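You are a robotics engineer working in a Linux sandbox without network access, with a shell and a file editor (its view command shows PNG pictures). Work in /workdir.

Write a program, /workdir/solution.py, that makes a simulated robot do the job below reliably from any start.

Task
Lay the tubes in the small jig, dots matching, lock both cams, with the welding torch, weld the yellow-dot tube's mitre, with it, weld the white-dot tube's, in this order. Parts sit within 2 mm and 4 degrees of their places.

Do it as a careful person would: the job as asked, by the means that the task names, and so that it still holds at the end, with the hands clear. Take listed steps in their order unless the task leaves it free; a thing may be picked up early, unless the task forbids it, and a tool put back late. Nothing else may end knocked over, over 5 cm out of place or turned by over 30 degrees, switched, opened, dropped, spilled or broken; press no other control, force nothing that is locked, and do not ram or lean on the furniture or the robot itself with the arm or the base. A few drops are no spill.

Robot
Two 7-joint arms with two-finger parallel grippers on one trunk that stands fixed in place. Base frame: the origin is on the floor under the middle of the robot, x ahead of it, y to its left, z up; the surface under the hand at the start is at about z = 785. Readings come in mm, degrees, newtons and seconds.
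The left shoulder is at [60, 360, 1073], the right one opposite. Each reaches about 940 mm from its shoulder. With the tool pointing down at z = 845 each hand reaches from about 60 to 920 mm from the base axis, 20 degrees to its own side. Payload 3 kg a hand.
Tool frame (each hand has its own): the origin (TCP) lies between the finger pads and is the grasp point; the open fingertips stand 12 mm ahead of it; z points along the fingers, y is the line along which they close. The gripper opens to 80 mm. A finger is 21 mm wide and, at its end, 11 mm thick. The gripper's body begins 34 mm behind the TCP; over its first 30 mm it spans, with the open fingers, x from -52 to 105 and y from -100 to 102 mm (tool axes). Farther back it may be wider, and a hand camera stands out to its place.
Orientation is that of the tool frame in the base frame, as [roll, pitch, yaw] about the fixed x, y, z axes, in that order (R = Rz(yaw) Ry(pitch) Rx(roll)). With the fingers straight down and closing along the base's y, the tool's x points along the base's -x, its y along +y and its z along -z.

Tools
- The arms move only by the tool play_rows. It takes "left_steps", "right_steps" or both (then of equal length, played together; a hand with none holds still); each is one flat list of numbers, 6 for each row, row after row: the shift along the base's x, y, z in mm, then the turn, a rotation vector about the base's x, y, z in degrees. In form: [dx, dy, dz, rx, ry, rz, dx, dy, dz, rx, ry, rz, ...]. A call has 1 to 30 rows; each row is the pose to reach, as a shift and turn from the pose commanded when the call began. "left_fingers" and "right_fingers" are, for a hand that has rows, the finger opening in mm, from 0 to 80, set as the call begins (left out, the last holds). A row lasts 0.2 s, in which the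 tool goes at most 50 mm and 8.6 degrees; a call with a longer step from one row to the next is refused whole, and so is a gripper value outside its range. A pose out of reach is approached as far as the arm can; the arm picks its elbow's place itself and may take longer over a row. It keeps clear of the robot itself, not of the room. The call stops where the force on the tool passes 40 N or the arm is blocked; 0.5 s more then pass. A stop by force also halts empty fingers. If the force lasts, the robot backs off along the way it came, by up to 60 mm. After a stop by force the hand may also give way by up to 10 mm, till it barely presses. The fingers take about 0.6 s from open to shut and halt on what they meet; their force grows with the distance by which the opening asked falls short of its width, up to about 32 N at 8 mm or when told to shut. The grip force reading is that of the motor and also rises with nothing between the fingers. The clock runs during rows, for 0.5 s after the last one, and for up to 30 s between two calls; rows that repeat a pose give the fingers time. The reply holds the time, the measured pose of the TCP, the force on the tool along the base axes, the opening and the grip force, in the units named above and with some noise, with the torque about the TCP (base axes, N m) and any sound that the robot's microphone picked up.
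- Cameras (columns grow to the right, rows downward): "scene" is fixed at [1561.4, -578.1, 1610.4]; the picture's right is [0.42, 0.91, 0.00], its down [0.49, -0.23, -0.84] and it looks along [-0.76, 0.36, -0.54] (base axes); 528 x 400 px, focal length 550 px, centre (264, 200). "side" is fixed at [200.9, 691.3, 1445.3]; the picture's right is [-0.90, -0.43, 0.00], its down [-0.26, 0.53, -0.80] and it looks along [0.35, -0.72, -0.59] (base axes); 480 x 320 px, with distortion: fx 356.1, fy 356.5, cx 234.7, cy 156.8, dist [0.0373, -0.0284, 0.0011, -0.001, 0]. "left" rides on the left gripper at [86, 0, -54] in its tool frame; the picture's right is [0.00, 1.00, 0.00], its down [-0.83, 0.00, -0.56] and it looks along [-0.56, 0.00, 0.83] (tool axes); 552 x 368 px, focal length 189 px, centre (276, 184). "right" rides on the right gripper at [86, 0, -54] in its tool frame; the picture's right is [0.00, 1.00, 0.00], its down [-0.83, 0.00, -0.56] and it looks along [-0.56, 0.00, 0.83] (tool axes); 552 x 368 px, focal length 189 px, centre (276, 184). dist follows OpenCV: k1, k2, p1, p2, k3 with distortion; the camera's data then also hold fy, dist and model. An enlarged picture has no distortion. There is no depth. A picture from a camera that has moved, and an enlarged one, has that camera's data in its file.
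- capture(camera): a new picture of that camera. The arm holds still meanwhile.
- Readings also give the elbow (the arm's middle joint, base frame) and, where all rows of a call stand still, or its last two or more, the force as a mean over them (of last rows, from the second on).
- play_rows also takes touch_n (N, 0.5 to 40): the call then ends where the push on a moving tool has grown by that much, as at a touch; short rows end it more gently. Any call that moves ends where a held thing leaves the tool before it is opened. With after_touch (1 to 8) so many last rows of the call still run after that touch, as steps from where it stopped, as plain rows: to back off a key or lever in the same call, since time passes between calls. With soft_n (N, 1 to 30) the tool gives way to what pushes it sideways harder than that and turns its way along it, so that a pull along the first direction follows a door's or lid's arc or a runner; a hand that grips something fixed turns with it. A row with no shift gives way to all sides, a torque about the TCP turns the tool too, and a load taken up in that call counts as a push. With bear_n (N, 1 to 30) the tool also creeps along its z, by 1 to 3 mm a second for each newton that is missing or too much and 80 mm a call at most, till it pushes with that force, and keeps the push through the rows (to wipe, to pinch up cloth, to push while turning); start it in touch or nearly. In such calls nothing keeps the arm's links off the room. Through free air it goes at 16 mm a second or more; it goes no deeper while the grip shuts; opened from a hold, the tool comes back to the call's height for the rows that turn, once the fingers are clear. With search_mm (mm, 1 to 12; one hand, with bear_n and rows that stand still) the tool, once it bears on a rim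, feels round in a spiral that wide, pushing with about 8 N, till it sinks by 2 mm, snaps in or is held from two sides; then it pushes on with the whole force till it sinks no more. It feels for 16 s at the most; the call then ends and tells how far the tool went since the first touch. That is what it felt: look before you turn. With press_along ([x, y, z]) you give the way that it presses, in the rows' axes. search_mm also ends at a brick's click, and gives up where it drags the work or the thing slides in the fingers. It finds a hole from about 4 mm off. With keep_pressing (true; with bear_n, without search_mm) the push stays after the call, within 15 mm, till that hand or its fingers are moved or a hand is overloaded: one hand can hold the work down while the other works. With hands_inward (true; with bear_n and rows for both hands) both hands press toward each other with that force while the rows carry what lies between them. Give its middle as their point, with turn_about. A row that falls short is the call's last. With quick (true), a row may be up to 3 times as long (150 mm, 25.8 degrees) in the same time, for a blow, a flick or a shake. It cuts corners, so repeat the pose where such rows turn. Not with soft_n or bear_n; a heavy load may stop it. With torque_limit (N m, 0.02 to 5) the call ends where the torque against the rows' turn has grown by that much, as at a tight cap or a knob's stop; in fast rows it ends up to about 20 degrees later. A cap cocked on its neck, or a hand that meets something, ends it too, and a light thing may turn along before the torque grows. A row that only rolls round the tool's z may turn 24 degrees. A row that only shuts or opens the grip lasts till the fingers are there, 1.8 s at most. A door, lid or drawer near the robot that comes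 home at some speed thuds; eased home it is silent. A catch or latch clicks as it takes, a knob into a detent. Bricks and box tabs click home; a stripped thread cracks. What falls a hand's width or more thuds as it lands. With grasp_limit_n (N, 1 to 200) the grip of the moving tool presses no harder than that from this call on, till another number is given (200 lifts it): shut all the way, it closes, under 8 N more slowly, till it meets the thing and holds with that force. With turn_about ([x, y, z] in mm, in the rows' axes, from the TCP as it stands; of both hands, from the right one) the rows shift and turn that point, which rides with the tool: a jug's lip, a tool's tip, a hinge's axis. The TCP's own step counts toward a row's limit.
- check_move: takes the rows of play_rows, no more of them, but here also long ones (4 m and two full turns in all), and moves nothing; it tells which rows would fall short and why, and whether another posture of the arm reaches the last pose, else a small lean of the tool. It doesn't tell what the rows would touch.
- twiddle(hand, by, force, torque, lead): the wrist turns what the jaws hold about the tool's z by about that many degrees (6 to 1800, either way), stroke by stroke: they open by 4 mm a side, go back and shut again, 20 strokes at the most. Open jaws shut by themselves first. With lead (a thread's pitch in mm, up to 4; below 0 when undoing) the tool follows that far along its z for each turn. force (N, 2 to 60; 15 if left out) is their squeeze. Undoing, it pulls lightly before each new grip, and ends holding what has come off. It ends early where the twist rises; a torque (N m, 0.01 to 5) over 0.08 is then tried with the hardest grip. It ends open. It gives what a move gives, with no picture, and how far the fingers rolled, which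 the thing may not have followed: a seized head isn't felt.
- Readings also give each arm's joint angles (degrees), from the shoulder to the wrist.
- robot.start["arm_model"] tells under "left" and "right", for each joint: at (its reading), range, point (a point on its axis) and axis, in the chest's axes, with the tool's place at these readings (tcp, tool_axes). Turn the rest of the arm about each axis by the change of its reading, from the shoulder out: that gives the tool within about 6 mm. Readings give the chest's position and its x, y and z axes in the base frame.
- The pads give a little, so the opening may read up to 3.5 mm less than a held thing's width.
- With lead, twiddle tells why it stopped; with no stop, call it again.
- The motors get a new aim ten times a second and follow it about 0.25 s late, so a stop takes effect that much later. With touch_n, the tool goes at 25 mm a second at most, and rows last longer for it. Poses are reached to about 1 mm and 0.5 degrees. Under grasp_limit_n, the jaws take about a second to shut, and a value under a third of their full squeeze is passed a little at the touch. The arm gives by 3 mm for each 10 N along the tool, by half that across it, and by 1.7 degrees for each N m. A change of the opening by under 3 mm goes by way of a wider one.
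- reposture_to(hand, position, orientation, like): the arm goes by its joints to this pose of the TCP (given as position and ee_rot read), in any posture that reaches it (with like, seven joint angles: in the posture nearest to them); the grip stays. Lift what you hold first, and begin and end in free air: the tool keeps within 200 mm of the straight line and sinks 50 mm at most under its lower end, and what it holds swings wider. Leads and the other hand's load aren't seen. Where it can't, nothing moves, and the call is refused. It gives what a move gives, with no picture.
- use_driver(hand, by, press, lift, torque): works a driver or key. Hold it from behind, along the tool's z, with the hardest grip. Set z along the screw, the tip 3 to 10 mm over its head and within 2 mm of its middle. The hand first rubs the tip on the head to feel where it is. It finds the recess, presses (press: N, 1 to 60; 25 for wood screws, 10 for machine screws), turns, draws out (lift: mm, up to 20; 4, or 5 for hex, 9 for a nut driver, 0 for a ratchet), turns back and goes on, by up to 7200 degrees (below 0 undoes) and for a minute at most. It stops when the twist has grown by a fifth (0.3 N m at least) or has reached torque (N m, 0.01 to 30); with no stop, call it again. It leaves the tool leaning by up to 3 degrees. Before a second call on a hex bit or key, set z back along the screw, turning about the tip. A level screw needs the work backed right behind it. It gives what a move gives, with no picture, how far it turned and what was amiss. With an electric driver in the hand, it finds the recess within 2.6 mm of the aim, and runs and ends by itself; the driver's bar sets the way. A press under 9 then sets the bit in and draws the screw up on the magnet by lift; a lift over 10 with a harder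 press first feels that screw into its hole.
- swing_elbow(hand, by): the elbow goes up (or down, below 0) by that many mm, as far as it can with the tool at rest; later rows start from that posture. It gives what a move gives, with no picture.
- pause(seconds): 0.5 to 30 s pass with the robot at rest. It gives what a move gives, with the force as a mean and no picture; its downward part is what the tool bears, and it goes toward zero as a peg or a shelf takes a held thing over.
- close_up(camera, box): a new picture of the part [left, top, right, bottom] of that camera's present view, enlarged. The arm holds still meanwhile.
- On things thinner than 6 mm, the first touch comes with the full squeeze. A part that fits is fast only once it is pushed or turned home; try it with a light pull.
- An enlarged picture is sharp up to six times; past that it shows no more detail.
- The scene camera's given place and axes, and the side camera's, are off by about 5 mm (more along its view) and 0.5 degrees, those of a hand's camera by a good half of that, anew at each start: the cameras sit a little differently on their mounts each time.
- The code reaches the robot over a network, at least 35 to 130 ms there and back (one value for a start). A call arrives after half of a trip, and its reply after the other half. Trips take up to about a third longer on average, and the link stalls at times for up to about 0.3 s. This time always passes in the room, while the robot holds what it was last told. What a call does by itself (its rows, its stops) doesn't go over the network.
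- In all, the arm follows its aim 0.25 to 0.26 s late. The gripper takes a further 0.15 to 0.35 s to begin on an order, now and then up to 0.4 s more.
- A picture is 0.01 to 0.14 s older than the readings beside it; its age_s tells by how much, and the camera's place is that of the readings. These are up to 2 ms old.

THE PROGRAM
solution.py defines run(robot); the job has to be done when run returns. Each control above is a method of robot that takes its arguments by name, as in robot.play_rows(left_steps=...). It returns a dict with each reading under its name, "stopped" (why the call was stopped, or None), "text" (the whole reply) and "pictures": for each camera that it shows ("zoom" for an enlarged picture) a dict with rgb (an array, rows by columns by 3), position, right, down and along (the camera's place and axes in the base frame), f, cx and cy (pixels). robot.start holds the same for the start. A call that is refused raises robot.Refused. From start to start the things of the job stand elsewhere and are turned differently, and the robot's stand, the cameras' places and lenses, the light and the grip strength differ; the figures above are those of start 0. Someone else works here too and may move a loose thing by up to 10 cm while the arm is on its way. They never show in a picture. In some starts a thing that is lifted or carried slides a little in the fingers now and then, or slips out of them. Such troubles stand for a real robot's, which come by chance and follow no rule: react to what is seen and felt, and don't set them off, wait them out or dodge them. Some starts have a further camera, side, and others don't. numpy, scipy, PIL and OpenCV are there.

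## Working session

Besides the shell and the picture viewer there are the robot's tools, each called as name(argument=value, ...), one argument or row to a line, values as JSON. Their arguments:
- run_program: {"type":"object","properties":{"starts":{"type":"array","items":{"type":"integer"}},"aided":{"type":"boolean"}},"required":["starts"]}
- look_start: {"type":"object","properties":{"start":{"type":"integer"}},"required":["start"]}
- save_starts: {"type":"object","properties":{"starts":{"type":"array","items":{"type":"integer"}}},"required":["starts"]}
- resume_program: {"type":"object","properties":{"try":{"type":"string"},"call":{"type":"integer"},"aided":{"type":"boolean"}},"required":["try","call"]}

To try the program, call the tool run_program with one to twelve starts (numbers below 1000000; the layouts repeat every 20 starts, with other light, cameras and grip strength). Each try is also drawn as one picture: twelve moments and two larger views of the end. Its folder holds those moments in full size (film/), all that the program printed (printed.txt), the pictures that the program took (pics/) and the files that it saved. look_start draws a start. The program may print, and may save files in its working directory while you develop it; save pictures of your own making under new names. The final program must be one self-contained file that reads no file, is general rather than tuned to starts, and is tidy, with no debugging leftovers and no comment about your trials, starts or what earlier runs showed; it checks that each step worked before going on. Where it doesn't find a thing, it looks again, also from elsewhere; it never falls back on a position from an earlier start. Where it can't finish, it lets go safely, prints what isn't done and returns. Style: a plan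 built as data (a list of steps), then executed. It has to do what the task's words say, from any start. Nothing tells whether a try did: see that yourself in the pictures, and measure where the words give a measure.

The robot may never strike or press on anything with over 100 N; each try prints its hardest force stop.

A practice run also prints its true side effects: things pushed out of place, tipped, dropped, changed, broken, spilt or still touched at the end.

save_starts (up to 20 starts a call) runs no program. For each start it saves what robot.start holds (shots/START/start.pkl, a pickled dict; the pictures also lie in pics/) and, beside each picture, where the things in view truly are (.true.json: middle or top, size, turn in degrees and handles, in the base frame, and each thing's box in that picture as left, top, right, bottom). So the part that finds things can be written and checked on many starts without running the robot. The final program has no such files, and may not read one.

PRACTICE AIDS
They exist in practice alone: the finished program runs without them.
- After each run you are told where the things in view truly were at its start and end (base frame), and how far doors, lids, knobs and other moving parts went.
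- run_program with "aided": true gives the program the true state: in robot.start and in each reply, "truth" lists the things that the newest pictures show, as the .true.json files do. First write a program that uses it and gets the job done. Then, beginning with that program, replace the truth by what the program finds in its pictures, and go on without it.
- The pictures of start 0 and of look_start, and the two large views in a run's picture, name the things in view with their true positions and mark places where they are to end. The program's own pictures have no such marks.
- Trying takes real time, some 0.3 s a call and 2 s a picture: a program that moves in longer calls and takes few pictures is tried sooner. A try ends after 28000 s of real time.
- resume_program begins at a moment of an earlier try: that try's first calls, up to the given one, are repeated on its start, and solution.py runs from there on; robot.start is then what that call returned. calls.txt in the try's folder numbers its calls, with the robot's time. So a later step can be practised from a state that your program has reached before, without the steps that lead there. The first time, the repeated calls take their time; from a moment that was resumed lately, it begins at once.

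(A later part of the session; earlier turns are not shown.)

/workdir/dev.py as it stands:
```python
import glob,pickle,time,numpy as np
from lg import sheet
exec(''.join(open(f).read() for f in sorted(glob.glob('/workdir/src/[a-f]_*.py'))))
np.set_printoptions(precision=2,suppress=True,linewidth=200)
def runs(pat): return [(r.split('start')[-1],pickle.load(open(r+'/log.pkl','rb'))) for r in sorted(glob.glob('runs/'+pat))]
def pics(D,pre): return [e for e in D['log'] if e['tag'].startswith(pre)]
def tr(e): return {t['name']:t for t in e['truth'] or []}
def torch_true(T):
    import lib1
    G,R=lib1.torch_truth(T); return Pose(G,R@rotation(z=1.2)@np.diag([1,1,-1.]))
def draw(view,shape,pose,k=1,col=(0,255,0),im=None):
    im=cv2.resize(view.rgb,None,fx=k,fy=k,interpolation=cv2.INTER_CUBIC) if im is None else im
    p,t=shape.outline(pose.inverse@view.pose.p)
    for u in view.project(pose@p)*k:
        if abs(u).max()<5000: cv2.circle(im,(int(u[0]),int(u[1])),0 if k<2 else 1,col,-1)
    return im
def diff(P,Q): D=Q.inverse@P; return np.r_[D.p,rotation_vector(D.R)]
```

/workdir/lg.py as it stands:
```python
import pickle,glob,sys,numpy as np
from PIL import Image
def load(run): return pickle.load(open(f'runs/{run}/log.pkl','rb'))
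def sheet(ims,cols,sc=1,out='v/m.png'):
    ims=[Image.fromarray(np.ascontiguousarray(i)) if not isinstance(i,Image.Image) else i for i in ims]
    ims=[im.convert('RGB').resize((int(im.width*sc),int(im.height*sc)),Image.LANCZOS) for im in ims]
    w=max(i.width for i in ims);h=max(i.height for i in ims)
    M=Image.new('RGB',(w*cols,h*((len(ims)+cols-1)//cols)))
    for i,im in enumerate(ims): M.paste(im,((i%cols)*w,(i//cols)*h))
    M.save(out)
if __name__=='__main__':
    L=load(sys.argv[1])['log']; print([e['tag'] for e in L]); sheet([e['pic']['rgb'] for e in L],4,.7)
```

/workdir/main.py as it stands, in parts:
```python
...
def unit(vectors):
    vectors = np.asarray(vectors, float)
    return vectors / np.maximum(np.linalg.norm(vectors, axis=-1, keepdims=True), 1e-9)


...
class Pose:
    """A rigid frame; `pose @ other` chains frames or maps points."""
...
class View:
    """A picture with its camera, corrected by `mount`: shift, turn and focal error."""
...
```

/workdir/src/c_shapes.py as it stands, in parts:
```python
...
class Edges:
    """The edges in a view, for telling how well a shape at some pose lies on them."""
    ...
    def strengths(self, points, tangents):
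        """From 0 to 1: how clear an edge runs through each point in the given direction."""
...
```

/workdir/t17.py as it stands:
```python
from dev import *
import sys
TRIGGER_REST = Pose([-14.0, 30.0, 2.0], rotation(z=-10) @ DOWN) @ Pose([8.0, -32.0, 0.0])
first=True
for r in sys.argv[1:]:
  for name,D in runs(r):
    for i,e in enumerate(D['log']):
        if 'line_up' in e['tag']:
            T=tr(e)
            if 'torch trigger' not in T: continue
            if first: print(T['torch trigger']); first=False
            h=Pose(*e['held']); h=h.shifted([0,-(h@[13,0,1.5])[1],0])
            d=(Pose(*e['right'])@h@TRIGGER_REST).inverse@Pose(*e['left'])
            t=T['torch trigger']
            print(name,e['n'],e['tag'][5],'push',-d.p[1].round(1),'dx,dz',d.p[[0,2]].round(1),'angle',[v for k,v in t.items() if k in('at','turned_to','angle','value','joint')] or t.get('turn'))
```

View /workdir/v/w14.png

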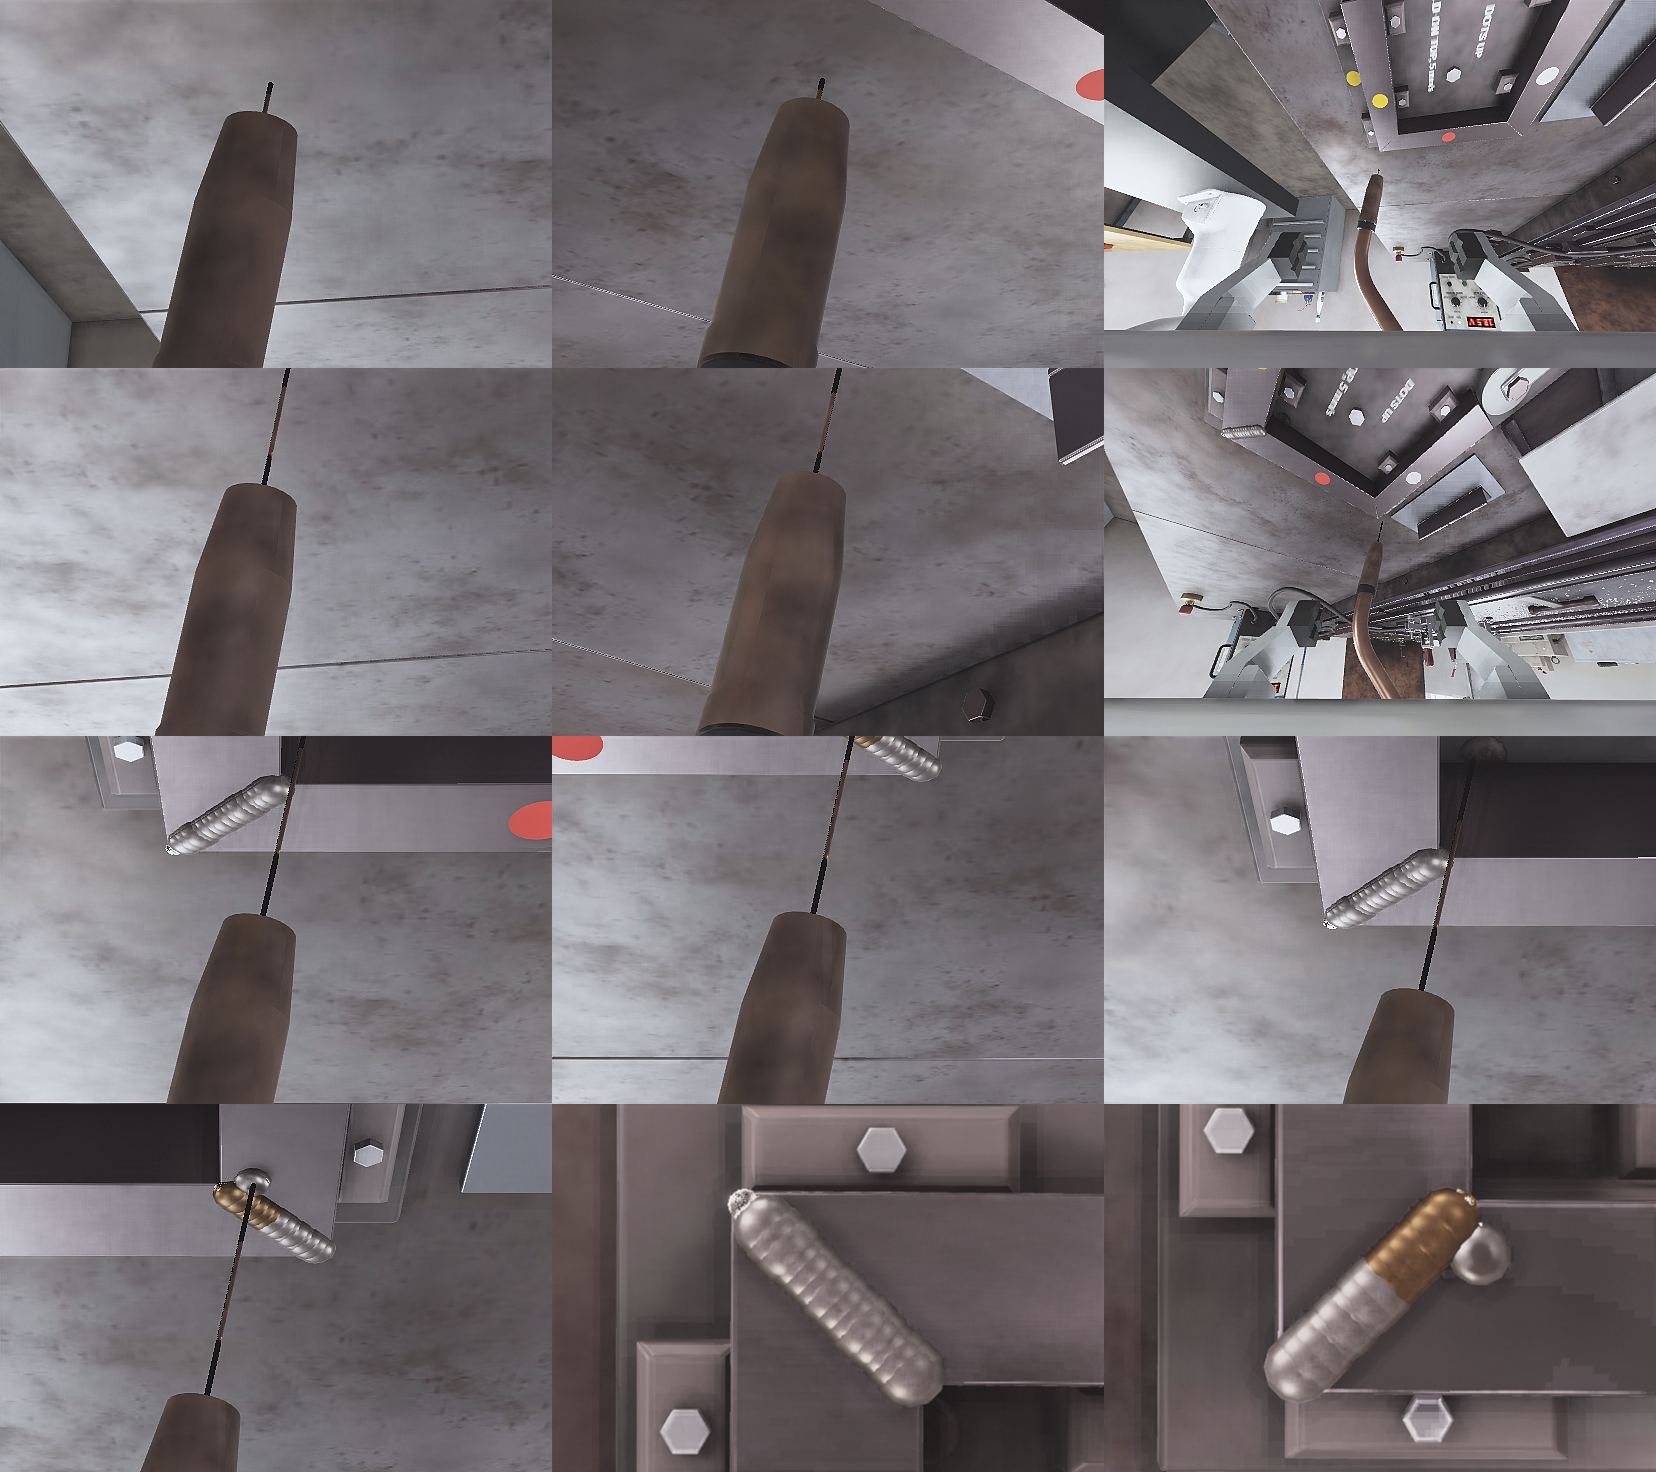

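```bash
cd /workdir && for r in runs/014* runs/015* runs/016*; do echo == $r; tail -40 $r/solution.py | head -60 | cut -c1-200 | tail -28; cat $r/printed.txt | head -20 | cut -c1-160; done 2>/dev/null | head -130
```

```text
== runs/014_start5
        aim(A+[0,0,30],Rw,G,RT,v=20,w=4); G,RT=tt(b,'over')
        X=G+RT@TIP
        for k,yw in enumerate((-100,-50)):
            look(b,'left',X+[0,0,10],210,yw,60); print(b.q('left')); zoom(b,'left',X+[0,0,15],f'tip_{name}{k}'); b.snap('left',f'tipw_{name}{k}')
        b.go('left',b.p('left')+[0,120,80])
        aim(A,RT,G,RT,v=8,hold=1); G,RT=tt(b,'at'); print('want',A,b.q(h))
        RR,RL=hand_frames(RT)
        pl=b.p(h)+b.R(h)@[35,-4.5,3]
        b.go('left',pl-RL[:,2]*150,RL,fing=56); print('left',b.q('left'))
        b.go('left',pl-RL[:,2]*50,RL,fing=56); b.go('left',pl,RL,v=10,hold=1); print('left',b.q('left'),RL.T@(b.p('left')-pl))
        G,RT=tt(b,'ready')
        tiph=b.R(h).T@(G+RT@TIP-b.p(h))
        d=[(E-A)*(i+1)/29 for i in range(29)]+[E-A+[0,0,25]]
        rows=[float(x) for v in d for x in np.r_[v,0,0,0]]
        b.play(left_steps=rows,right_steps=rows,left_fingers=39)
        r0=dict(b.last); print('tip by hand during',b.p(h)+b.R(h)@tiph-E-[0,0,25])
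        b.play(left_steps=[0]*6,left_fingers=62); print('tip by hand after',b.p(h)+b.R(h)@tiph-E-[0,0,25])
        print('during',r0['left_finger_gap'],r0['left_grip_force'],r0['left_wrist_force'],r0['right_wrist_force'],r0['right_ft_torque'],r0['right_position'],b.p(h))
        G,RT=tt(b,'after'); print('want',E)
        b.go('left',b.p('left')-RL[:,2]*150,v=20)
        X=G+RT@TIP
        look(b,'left',X,210,-90,60); zoom(b,'left',X,f'after_{name}'); zoom(b,'left',(A+E)/2,f'bead_{name}')
    b.go('left',[500,300,1050],DOWN,fing=80)
    b.go(h,g+[0,0,300],v=20); b.go(h,g+[0,0,150],R0,v=20,w=5); b.go(h,g+[0,0,30],R0,v=20); tt(b,'back'); b.go(h,g,R0,v=5,touch_n=8)
    b.go(h,fing=60,hold=2); b.go(h,g+[0,0,150]); tt(b,'left it')
    for name,sx in [('y',-1),('w',1)]:
        X=O+[67.5*sx,0,25]
        look(b,h,X,150,0,0); zoom(b,h,X,'top_'+name)
[ 622.5  -247.61  803.99] [[ 0.78  0.62  0.04]
 [ 0.62 -0.78 -0.06]
 [ 0.   -0.07  1.  ]]
gripped tip [ 473.13 -463.99  798.26] tip in hand [259.9  -76.19   1.88] t in hand [-0.   -1.    0.06] F [-0.3 -0.1  0.6] M tool [0.01 0.06 0.03] FL [-0.4  0.6 
lifted tip [ 476.78 -465.86  926.72] tip in hand [256.67 -81.02  25.1 ] t in hand [-0.02 -1.    0.05] F [ 0.   0.1 -5.6] M tool [-0.1   0.08  0.01] FL [-0.7  0.
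turned tip [ 531.58 -270.48  849.85] tip in hand [258.73 -78.59  17.1 ] t in hand [-0.01 -1.    0.06] F [ 0.9 -0.3 -7. ] M tool [-0.05  0.01  0.32] FL [ 0.  -0.
[-18.1  20.8   9.8 105.9  70.6  99.6 -89.6]
over tip [535.78 -97.43 851.94] tip in hand [258.94 -79.48  17.61] t in hand [-0.02 -1.    0.06] F [ 0.1 -0.3 -7.1] M tool [ 0.03 -0.13  0.41] FL [0.3 0.2 0.3]
[ 46.5  17.1 -13.5 116.9  42.3  43.6 -96.5]
[ 65.7   8.6 -20.  136.7  27.2  10.  -29.4]
at tip [536.78 -97.43 823.94] tip in hand [258.42 -78.89  18.49] t in hand [-0.02 -1.    0.06] F [ 0.2 -0.9 -6.8] M tool [ 0.05 -0.07  0.38] FL [ 0.3 -0.2  0.1]
want [536. -99. 823.] [ -7.8  23.6  17.3 107.5  80.8  83.6 -91.1]
left [119.7 -70.1 -90.9 129.9  60.1  18.1 -99. ]
left [ 145.7  -79.6  -90.2  111.7   61.9    4.7 -104.7] [-0.48  0.79 -0.03]
ready tip [536.78 -97.43 823.94] tip in hand [258.66 -78.88  18.74] t in hand [-0.02 -1.    0.06] F [ 1.3 -0.3 -7. ] M tool [ 0.07 -0.14  0.42] FL [-0.5  0.6  0
   ! 159.3 ['heard: click']
tip by hand during [ 1.31  0.98 -0.54]
tip by hand after [-0.37  0.91  0.55]
during 43.4 19.2 [-3.6, -0.6, 1.2] [5.0, 0.6, -8.5] [-0.02, 0.31, -0.18] [658.3, -59.1, 1099.7] [ 657.1  -59.2 1100.6]
after tip [558.82 -74.5  847.94] tip in hand [258.93 -79.44  19.34] t in hand [-0.02 -1.    0.05] F [ 0.5 -1.4 -7.1] M tool [ 0.04 -0.15  0.38] FL [-0.5  0.   0
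== runs/015_start5
        pl,RL=thumb()
        b.go('left',pl-RL[:,2]*150,RL,fing=70); print('left',b.q('left'))
        b.go('left',pl-RL[:,2]*50,RL); b.go('left',pl,RL,v=10,hold=1); print('left',b.q('left'),RL.T@(b.p('left')-pl))
        G,RT=tt(b,'ready'); b.snap('left','thumb_'+name)
        tiph=b.R(h).T@(G+RT@TIP-b.p(h))
        if name=='yellow':
            v=np.r_[[3]*6,[4]*5,[5]*4,[6]*4,[7.5]*3,[9]*3,[11]*3]; d=[u*x for x in np.cumsum(v*0.2)]
        else: d=[u*34*(i+1)/28+n*7*(i+1)/28 for i in range(28)]
        d=[np.zeros(3)]+d+[d[-1]]
        e=pl-b.p('left')
        push=[e-RL[:,1]*10.5]*29+[e]
        b.play(left_steps=[float(x) for v,w in zip(d,push) for x in np.r_[v+w,0,0,0]],right_steps=[float(x) for v in d for x in np.r_[v,0,0,0]])
        G,RT=tt(b,'after'); print('want',A+0.7*u+d[-1])
        b.go('left',b.p('left')-RL[:,2]*150,v=20)
        b.go(h,b.p(h)+[0,0,30],v=10); G,RT=tt(b,'up')
    b.go(h,b.p(h)+[-50,-50,120],v=20); G,RT=tt(b,'air'); tiph=b.R(h).T@(G+RT@TIP-b.p(h)); t0=G+RT@TIP
    pl,RL=thumb()
    b.go('left',pl-RL[:,2]*150,RL,fing=70); b.go('left',pl-RL[:,2]*50,RL); b.go('left',pl,RL,v=10,hold=1)
    for x in [2,4,5,6,7,8,9,10,11,12,13,11,9,8,7,6,5,0]:
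        b.go('left',pl-RL[:,1]*x,RL,hold=3); T=b.snap('right','tmp')
        print(x,round(-RL[:,1]@(b.p('left')-pl),1),'trig',T['torch trigger']['now'],'FL',RL.T@b.F('left'),'tip by hand',b.p(h)+b.R(h)@tiph-t0,'true',(lambda G,RT:G+RT@TIP-t0)(*torch_truth(T)))
    b.go('left',b.p('left')-RL[:,2]*150,v=20)
    b.go('left',[500,300,1050],DOWN,fing=80)
    b.go(h,g+[0,0,300],v=20); b.go(h,g+[0,0,150],R0,v=20,w=5); b.go(h,g+[0,0,30],R0,v=20); tt(b,'back'); b.go(h,g,R0,v=5,touch_n=8)
    b.go(h,fing=60,hold=2); b.go(h,g+[0,0,150]); tt(b,'left it')
    for name,sx in [('y',-1),('w',1)]:
        X=O+[67.5*sx,0,25]
        look(b,h,X,150,0,15); zoom(b,h,X,'top_'+name)
[ 622.5  -247.61  803.99] [[ 0.78  0.62  0.04]
 [ 0.62 -0.78 -0.06]
 [ 0.   -0.07  1.  ]]
gripped tip [ 473.22 -464.98  798.26] tip in hand [259.54 -77.47   1.54] t in hand [-0.   -1.    0.06] F [0.8 0.9 0.4] M tool [-0.03 -0.01 -0.01] FL [-0.4  0.6 
lifted tip [ 477.77 -464.86  928.77] tip in hand [256.93 -79.83  23.06] t in hand [-0.02 -1.    0.06] F [-0.1  0.  -6.1] M tool [-0.1   0.1   0.02] FL [ 0.7 -1.
turned tip [ 529.47 -270.76  851.82] tip in hand [258.55 -78.51  15.2 ] t in hand [-0.01 -1.    0.06] F [ 0.4 -0.2 -6.1] M tool [0.01 0.06 0.3 ] FL [ 1.   0.3 -
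[-18.1  20.    9.5 107.1  71.5  99.  -89.5]
over tip [534.79 -99.7  854.93] tip in hand [258.53 -78.52  14.03] t in hand [-0.01 -1.    0.05] F [ 0.4 -0.3 -6.9] M tool [ 0.03 -0.14  0.42] FL [ 0.3  0.9 -0.
at tip [535.75 -99.52 825.93] tip in hand [258.08 -78.62  14.86] t in hand [-0.01 -1.    0.06] F [-0.5 -0.6 -6.7] M tool [ 0.04 -0.15  0.4 ] FL [-0.2 -0.4  0.6]
want [ 535. -100.  825.] [ -7.6  23.3  17.2 107.8  81.   84.  -91.3]
left [ 126.8  -40.6 -107.1  127.6   90.1   49.3 -122.8]
left [ 151.8  -49.3 -111.2  110.    98.2   36.4 -127.2] [-0.55  0.51  0.2 ]
ready tip [535.81 -98.51 824.94] tip in hand [258.62 -78.68  15.26] t in hand [-0.01 -1.    0.06] F [ 0.8 -1.  -7.4] M tool [ 0.01 -0.1   0.41] FL [ 0.6  0.3 -0
   ! 152.2 ['heard: click']
after tip [559.91 -74.59 824.96] tip in hand [257.55 -79.04  15.21] t in hand [-0.02 -1.    0.05] F [ 0.6 -0.6 -6. ] M tool [ 0.06 -0.1   0.38] FL [ 1.  -0.4  0
want [558.76 -76.24 825.  ]
up tip [559.79 -74.62 854.93] tip in hand [258.13 -78.3   15.73] t in hand [-0.01 -1.    0.05] F [-0.6 -2.  -6.8] M tool [-0.   -0.15  0.41] FL [1.  0.3 0.2]
over tip [694.74 -98.32 854.93] tip in hand [258.44 -78.17  16.4 ] t in hand [-0.01 -1.    0.05] F [ 0.1 -1.  -6.9] M tool [ 0.04 -0.14  0.38] FL [0.2 0.7 0.1]
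at tip [694.74 -99.32 824.93] tip in hand [258.14 -78.51  17.45] t in hand [-0.02 -1.    0.06] F [ 0.4 -0.1 -7. ] M tool [ 0.05 -0.09  0.31] FL [-0.5 -0.6  0.2]
want [ 695. -100.  825.] [ -3.2  54.5  15.9  59.   73.   87.  -73.2]
== runs/016_start20
        A=O+[80*sx,-12.5,25+5]; E=O+[55*sx,12.5,25+5]; u=(E-A)/np.linalg.norm(E-A); n=np.cross([0,0,1],u)
        aim(A+[0,0,30],Rw,G,RT,v=20,w=4); G,RT=tt(b,'over')
        aim(A+1.2*u,RT,G,RT,v=8,hold=1); G,RT=tt(b,'at'); print('want',A,b.q(h)); b.snap(h,'r0_'+name)
        tiph=b.R(h).T@(G+RT@TIP-b.p(h))
        pl,RL=thumb()
        b.go('left',pl-RL[:,2]*150,RL,fing=70); print('left',b.q('left'))
        b.go('left',pl-RL[:,2]*50,RL); b.go('left',pl,RL,v=10,hold=1); b.go('left',pl-RL[:,1]*5.5,RL,v=3,hold=1); print('left',b.q('left'),RL.T@(b.p('left')-pl))
        G,RT=tt(b,'ready'); b.snap(h,'r1_'+name); print('by hand',b.p(h)+b.R(h)@tiph-A)
        tiph=b.R(h).T@(G+RT@TIP-b.p(h))
        for s0,s1,w0,w1 in [(1.2,17.7,1,0),(17.7,34.2,0,1)]:
            if s0<5:
                e=A+u*s0+[0.5,0,0]-(b.p(h)+b.R(h)@tiph); print('corr',e)
                rows=[float(x) for x in np.r_[e,0,0,0]]*2; b.play(left_steps=rows,right_steps=rows); print('by hand',b.p(h)+b.R(h)@tiph-A-u*s0)
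            N=int(round((s1-s0)/1.0)); ss=np.r_[[0]*(1+w0),np.arange(1,N+1)*(s1-s0)/N,[s1-s0]*(1+w1)]
            pl,RL=thumb(); x0=-RL[:,1]@(b.p('left')-pl); print('x0',x0)
            xs=np.r_[[10.2-x0]*(len(ss)-1),4.5-x0]
            b.play(left_steps=[float(x) for a,w in zip(ss,xs) for x in np.r_[u*a-RL[:,1]*w,0,0,0]],right_steps=[float(x) for a in ss for x in np.r_[u*a,0,0,0]])
            print('by hand',b.p(h)+b.R(h)@tiph-A-u*s1)
            G,RT=tt(b,'after'); print('want',A+s1*u)
        b.snap(h,'r2_'+name)
        b.go('left',b.p('left')+RL[:,1]*6,v=6); b.go('left',b.p('left')-RL[:,2]*150,v=20)
        b.go(h,b.p(h)+[0,0,30],v=10); G,RT=tt(b,'up')
    b.go('left',[500,300,1050],DOWN,fing=80)
    b.go(h,g+[0,0,300],v=20); b.go(h,g+[0,0,150],R0,v=20,w=5); b.go(h,g+[0,0,30],R0,v=20); tt(b,'back'); b.go(h,g,R0,v=5,touch_n=8)
    b.go(h,fing=60,hold=2); b.go(h,g+[0,0,150]); tt(b,'left it')
    for name,sx in [('y',-1),('w',1)]:
        X=O+[67.5*sx,0,25]
        look(b,h,X,150,0,10); zoom(b,h,X,'top_'+name)
[ 610.99 -333.02  804.  ] [[ 0.77  0.64  0.05]
 [ 0.64 -0.76 -0.06]
 [ 0.   -0.08  1.  ]]
```

```bash
cd /workdir && python3 -c "
import cv2,numpy as np
a=cv2.imread('v/w15.png'); b=cv2.imread('v/w16.png'); print(a.shape,b.shape)
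cv2.imwrite('v/m.png',np.vstack([a[-368:],b[-368:]]))"
```

```text
(1030, 1544, 3) (1030, 1544, 3)
```

View /workdir/v/m.png

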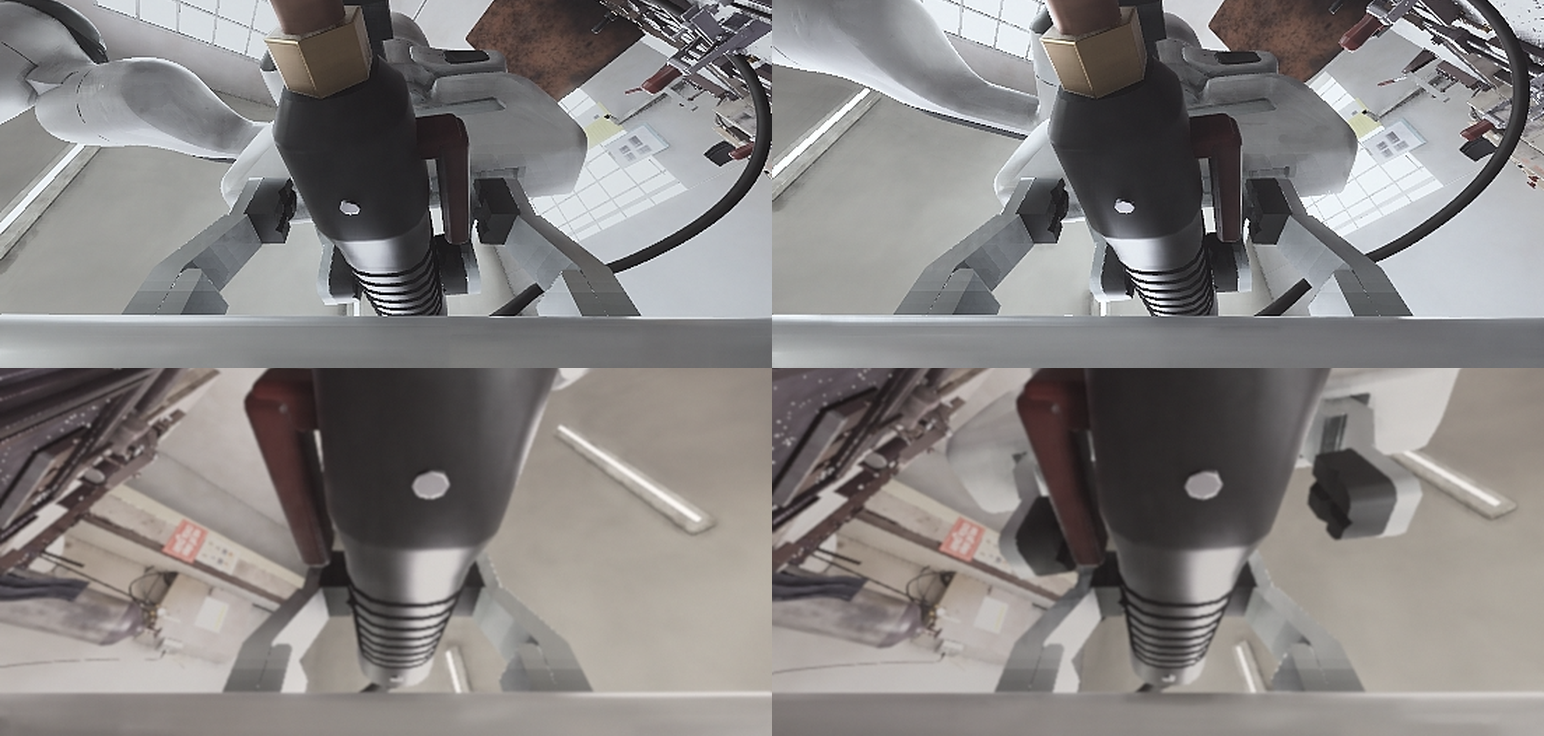

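```bash
cd /workdir && python3 -c "
import cv2,numpy as np
a=cv2.imread('v/w15.png'); b=cv2.imread('v/w16.png')
cv2.imwrite('v/m.png',np.vstack([a[:515],b[:515]]))"
```

```text
(no output)
```

View /workdir/v/m.png

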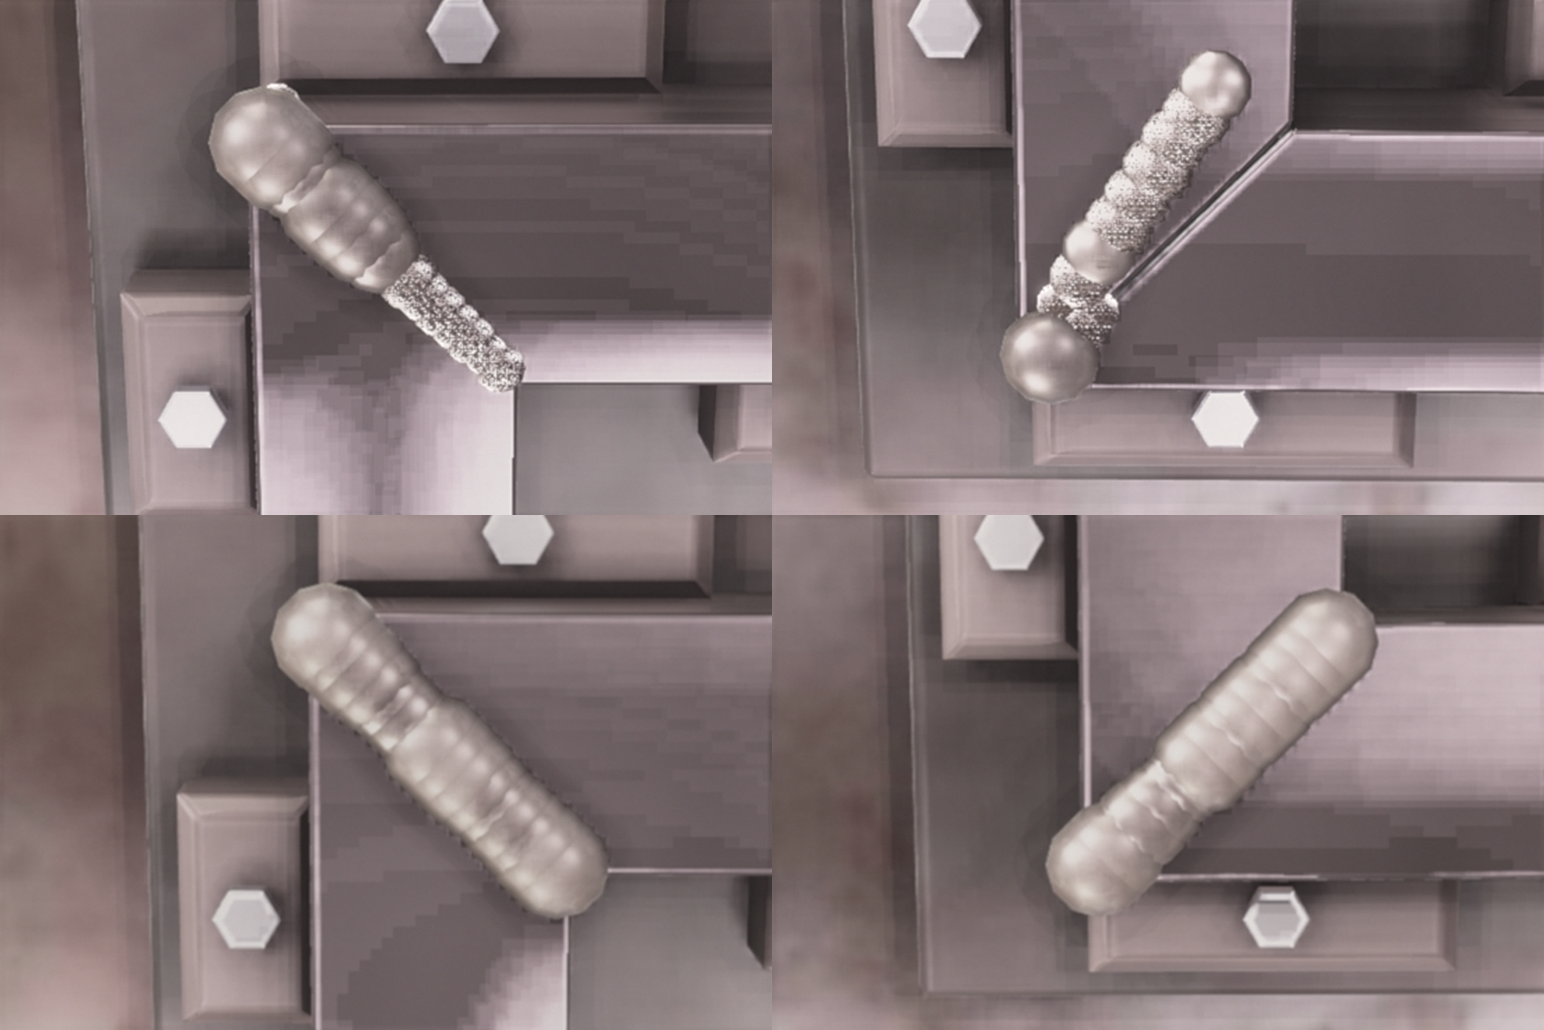

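```bash
cd /workdir && cat t15.py; python3 t15.py '026*' | cut -c1-200; cat t16.py; grep -n "def torch_truth" -A22 lib1.py
```

```text
from dev import *
import sys
ims=[]
for name,D in runs(sys.argv[1]):
    L=D['log']; idx=[i for i,e in enumerate(L) if e['tag'].endswith('measure_tip')]
    pairs=[(a,b) for a,b in zip(idx,idx[1:]) if b-a==2]
    for a,b in pairs:
        es=[L[a],L[b]]; views=[View(e['pic'],e['mount']) for e in es]
        T0=Pose(*L[b]['right'])@Pose(*L[b]['held']); torch=T0
        for blur, shape, scale in [(6.0, SWAN_NECK, 1.0), (3.0, SWAN_NECK, 0.4), (1.5, NOZZLE, 0.15)]:
            torch, q = fit([Edges(view, blur) for view in views], shape, torch, scale * np.array([2.5, 0, 0, 2, 1.5, 1.2]), [13,0,1.5])
        try: TT=torch_true(tr(L[a+1]))
        except KeyError:
            TT=torch_true(tr(L[b]))
        print(name,L[b]['n'],'q %.2f'%q,[round(match([Edges(v,1.5)],NOZZLE,torch),2) for v in views],'init err',T0@WIRE_TIP-TT@WIRE_TIP,'err',torch@WIRE_TIP-TT@WIRE_TIP)
        if q<0.5 and len(ims)<8:
            for v in views: ims.append(cv2.resize(draw(v,SWAN_NECK,torch),(380,380)))
sheet(ims,4,1)
13 174 q 0.65 [0.66, 0.64] init err [ 1.39  0.72 -0.05] err [-1.56 -1.1   2.31]
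13 208 q 0.47 [0.48, 0.47] init err [-1.98 -0.07  2.23] err [-1.48 -1.58  2.62]
13 221 q 0.43 [0.43, 0.43] init err [-1.64  0.35  2.98] err [-1.78 -0.66  3.55]
13 253 q 0.47 [0.48, 0.47] init err [ 0.53 -1.4   0.65] err [-1.68 -0.61  2.68]
13 266 q 0.44 [0.39, 0.49] init err [ 0.66 -2.05  0.75] err [-1.24 -2.16  2.56]
13 298 q 0.43 [0.42, 0.45] init err [ 0.68 -3.99 -0.36] err [-1.5  -0.78  1.48]
14 184 q 0.37 [0.06, 0.67] init err [ 2.33 27.08 -0.51] err [-0.28  5.38  8.54]
14 197 q 0.36 [0.06, 0.65] init err [ 2.24 27.81 -1.23] err [-0.28  6.09  8.65]
14 242 q 0.64 [0.59, 0.69] init err [ 2.1  -9.69 -0.61] err [-2.23 -0.95  1.61]
14 285 q 0.55 [0.46, 0.64] init err [-2.36 -0.9   0.62] err [-2.35 -1.37  0.8 ]
3 252 q 0.67 [0.66, 0.69] init err [ 5.52 -9.77 -3.44] err [-0.58 -0.68  2.09]
3 295 q 0.59 [0.62, 0.56] init err [  7.   -12.25  -2.08] err [-1.19 -0.55  1.64]
4 158 q 0.64 [0.68, 0.61] init err [0.33 1.22 0.39] err [-0.05 -0.6   2.26]
4 207 q 0.65 [0.7, 0.61] init err [0.19 1.09 0.16] err [-0.24 -0.5   2.8 ]
4 256 q 0.64 [0.67, 0.6] init err [-0.93  2.48  1.04] err [-0.85 -0.93  3.12]
4 292 q 0.24 [0.26, 0.22] init err [-16.16  55.15   0.77] err [-20.2    9.82   2.57]
4 338 q 0.62 [0.66, 0.58] init err [ 2.32 -5.66 -1.14] err [-0.81 -0.65  2.26]
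4 378 q 0.55 [0.62, 0.48] init err [-1.82 -1.63  2.28] err [-1.08 -0.97  1.65]
from dev import *
import sys
for r in sys.argv[1:]:
  for name,D in runs(r):
    last=None
    for i,e in enumerate(D['log']):
        if 'pick_torch' in e['tag']: last=None
        if 'steady' in e['tag']:
            S=find_screw(View(e['pic'],e['mount'],CAMERA_IN_TOOL))
            try: h=Pose(*e['right']).inverse@torch_true(tr(e))
            except KeyError: last=None; continue
            if S is None: last=None; continue
            if last is not None and norm(S-last[0])>1.6:
                eye=View(e['pic'],e['mount'],CAMERA_IN_TOOL).pose.p; out=[]
                for px in (-10.5,0,10.5):
                    pv=np.array([px,0,-1.5]); before=last[0]-pv; ey=eye-pv; ray=unit(S-eye)
                    swung=ey-ray*(ray@ey+np.sqrt(max((ray@ey)**2-ey@ey+before@before,0)))
                    R=Rotation.from_rotvec(np.cross(unit(before),unit(swung))).as_matrix()
                    out.append((R@(last[1]@WIRE_TIP-pv)+pv-h@WIRE_TIP)[2]); 
                    if px<0: dd=norm(swung+pv-S)
                print(name,e['n'],e['tag'][-24:-16],'true dtip',h@WIRE_TIP-last[1]@WIRE_TIP,'err z',np.array(out),'depth miss %.2f'%dd)
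            last=(S,h)
66:def torch_truth(T):
67-    G=np.array(T['welding torch']['handles'][0]); N=np.array(T['gas nozzle']['centre']); m=np.array(T['torch trigger']['axis'])
68-    d=(N-G)/np.linalg.norm(N-G); m=m-d*(m@d); m/=np.linalg.norm(m)
69-    d0=NOZ/np.linalg.norm(NOZ); m0=np.array([0,0,1.])
70-    sg=-1
71-    R=np.c_[d,m,np.cross(d,m)]@np.c_[d0,m0,sg*np.cross(d0,m0)].T
72-    return N-R@NOZ,R
73-def hand_frames(T,sL=0):
74-    a,t,m=T.T
75-    def fr(z):
76-        return np.c_[-a,np.cross(z,-a),z]
77-    return fr(-m),fr(m)
78-def heard(r): return [l for l in r['text'].split('\n') if 'heard' in l]
```

```bash
cd /workdir && cat > t21.py <<'E'
from dev import *
import sys
def profile(view,J,sx,blur):
    along=np.arange(-4,40.,1); side=np.arange(3.3,5.61,0.25)
    d=J.R@unit([-sx,1,0]); n=np.cross([0,0,1],d); A=J@[80*sx,-12.5,25.5]
    P=A+along[:,None,None,None]*d+(np.array([-1,1])[:,None]*side)[None,:,:,None]*n
    s=Edges(view,blur).strengths(P,d+0*P).max(2)
    return along,s
for name,D in runs(sys.argv[1]):
    for e in D['log']:
        if 'bare_str' in e['tag']:
            v=View(e['pic'],e['mount']); J=Pose(*e['jig']); sx=-1 if 'yellow' in e['tag'] else 1
            print(name,sx,v.rgb.shape,round(v.f/220,1),'px/mm')
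            for blur in (1.5,):
                a,s=profile(v,J,sx,blur)
                for k in (0,1): print('   ',''.join(str(min(9,int(x*10))) for x in s[:,k]))
E
python3 t21.py '026*'
```

```text
13 -1 (368, 552, 3) 6.9 px/mm
    00000057773452557655455255755556666555650000
    00000036566567776566777776767777767776730000
14 -1 (368, 552, 3) 7.0 px/mm
    00110056605555534555655476766455665365666110
    00010006776777777776777777733677747377742000
14 1 (368, 552, 3) 7.0 px/mm
    00003546435556667666667666766676666777754000
    00021777763677778740777677767755646666511100
3 -1 (368, 552, 3) 7.0 px/mm
    00110247763551333445446454655554655155601010
    10010466667667777777777777777677777677743010
3 1 (368, 552, 3) 8.3 px/mm
    11003444434556565666666666666666656775630000
    00004777657787877687867677777776166557210000
4 -1 (368, 552, 3) 7.0 px/mm
    10001110064544555525545555555556565565620000
    10000000435667676767776767777666667676642010
4 1 (368, 552, 3) 7.0 px/mm
    10000016446477767776766776766674766676652010
    00001005657676777677646667767706766656740000
```

```bash
cd /workdir && sed -i "s/\[v for k,v in t.items() if k in('at','turned_to','angle','value','joint')\] or t.get('turn')/t.get('now')/" t17.py && python3 t17.py '026*' | cut -c1-150
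```

```text
{'name': 'torch trigger', 'centre': [595.0, -50.0, 1012.0], 'handles': [[608.0, -48.0, 1018.0]], 'moves': 'turns', 'axis': [0.18, -0.98, -0.09], 'pivo
13 182 y push 4.5 dx,dz [-0.1  1.3] angle 1.2
13 185 y push 4.6 dx,dz [-0.2 -0.5] angle 1.3
14 250 y push 5.1 dx,dz [ 0.5 -0.3] angle 2.4
14 253 y push 7.1 dx,dz [-0.7 -0.3] angle 4.8
14 256 y push 5.0 dx,dz [0.3 0.9] angle 2.3
14 259 y push 5.4 dx,dz [-0.1  0.7] angle 2.9
14 262 y push 6.1 dx,dz [-0.2 -0.2] angle 3.4
14 293 w push 5.2 dx,dz [ 0.3 -0.7] angle 2.8
14 296 w push 5.2 dx,dz [-1.6 -1.1] angle 2.6
3 260 y push 3.5 dx,dz [-1.3 -0.7] angle 0.6
3 263 y push 7.2 dx,dz [-1.9  0.6] angle 4.4
3 266 y push 4.9 dx,dz [0.7 0.4] angle 1.6
3 269 y push 5.7 dx,dz [ 0.3 -0.2] angle 2.9
3 303 w push 4.8 dx,dz [-0.2 -0.8] angle 1.8
3 306 w push 5.3 dx,dz [-0.1 -0.2] angle 2.5
4 166 y push 4.4 dx,dz [-0.3  0.5] angle 1.3
4 215 y push 2.9 dx,dz [0.1 0.3] angle 0.6
4 264 y push 4.0 dx,dz [-0.5 -0.9] angle 1.5
4 346 y push 4.8 dx,dz [-0.2 -0.5] angle 2.2
4 349 y push 4.0 dx,dz [-0.1 -0.1] angle 1.7
4 352 y push 6.6 dx,dz [0.6 0.6] angle 4.1
4 355 y push 4.6 dx,dz [-0.8  0.6] angle 2.2
4 386 w push 4.9 dx,dz [-0.4 -0.6] angle 2.4
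4 389 w push 5.3 dx,dz [-0.7 -0.4] angle 2.8
4 392 w push 4.9 dx,dz [ 0.3 -1.5] angle 2.3
4 395 w push 5.8 dx,dz [0.5 0.5] angle 3.3
```

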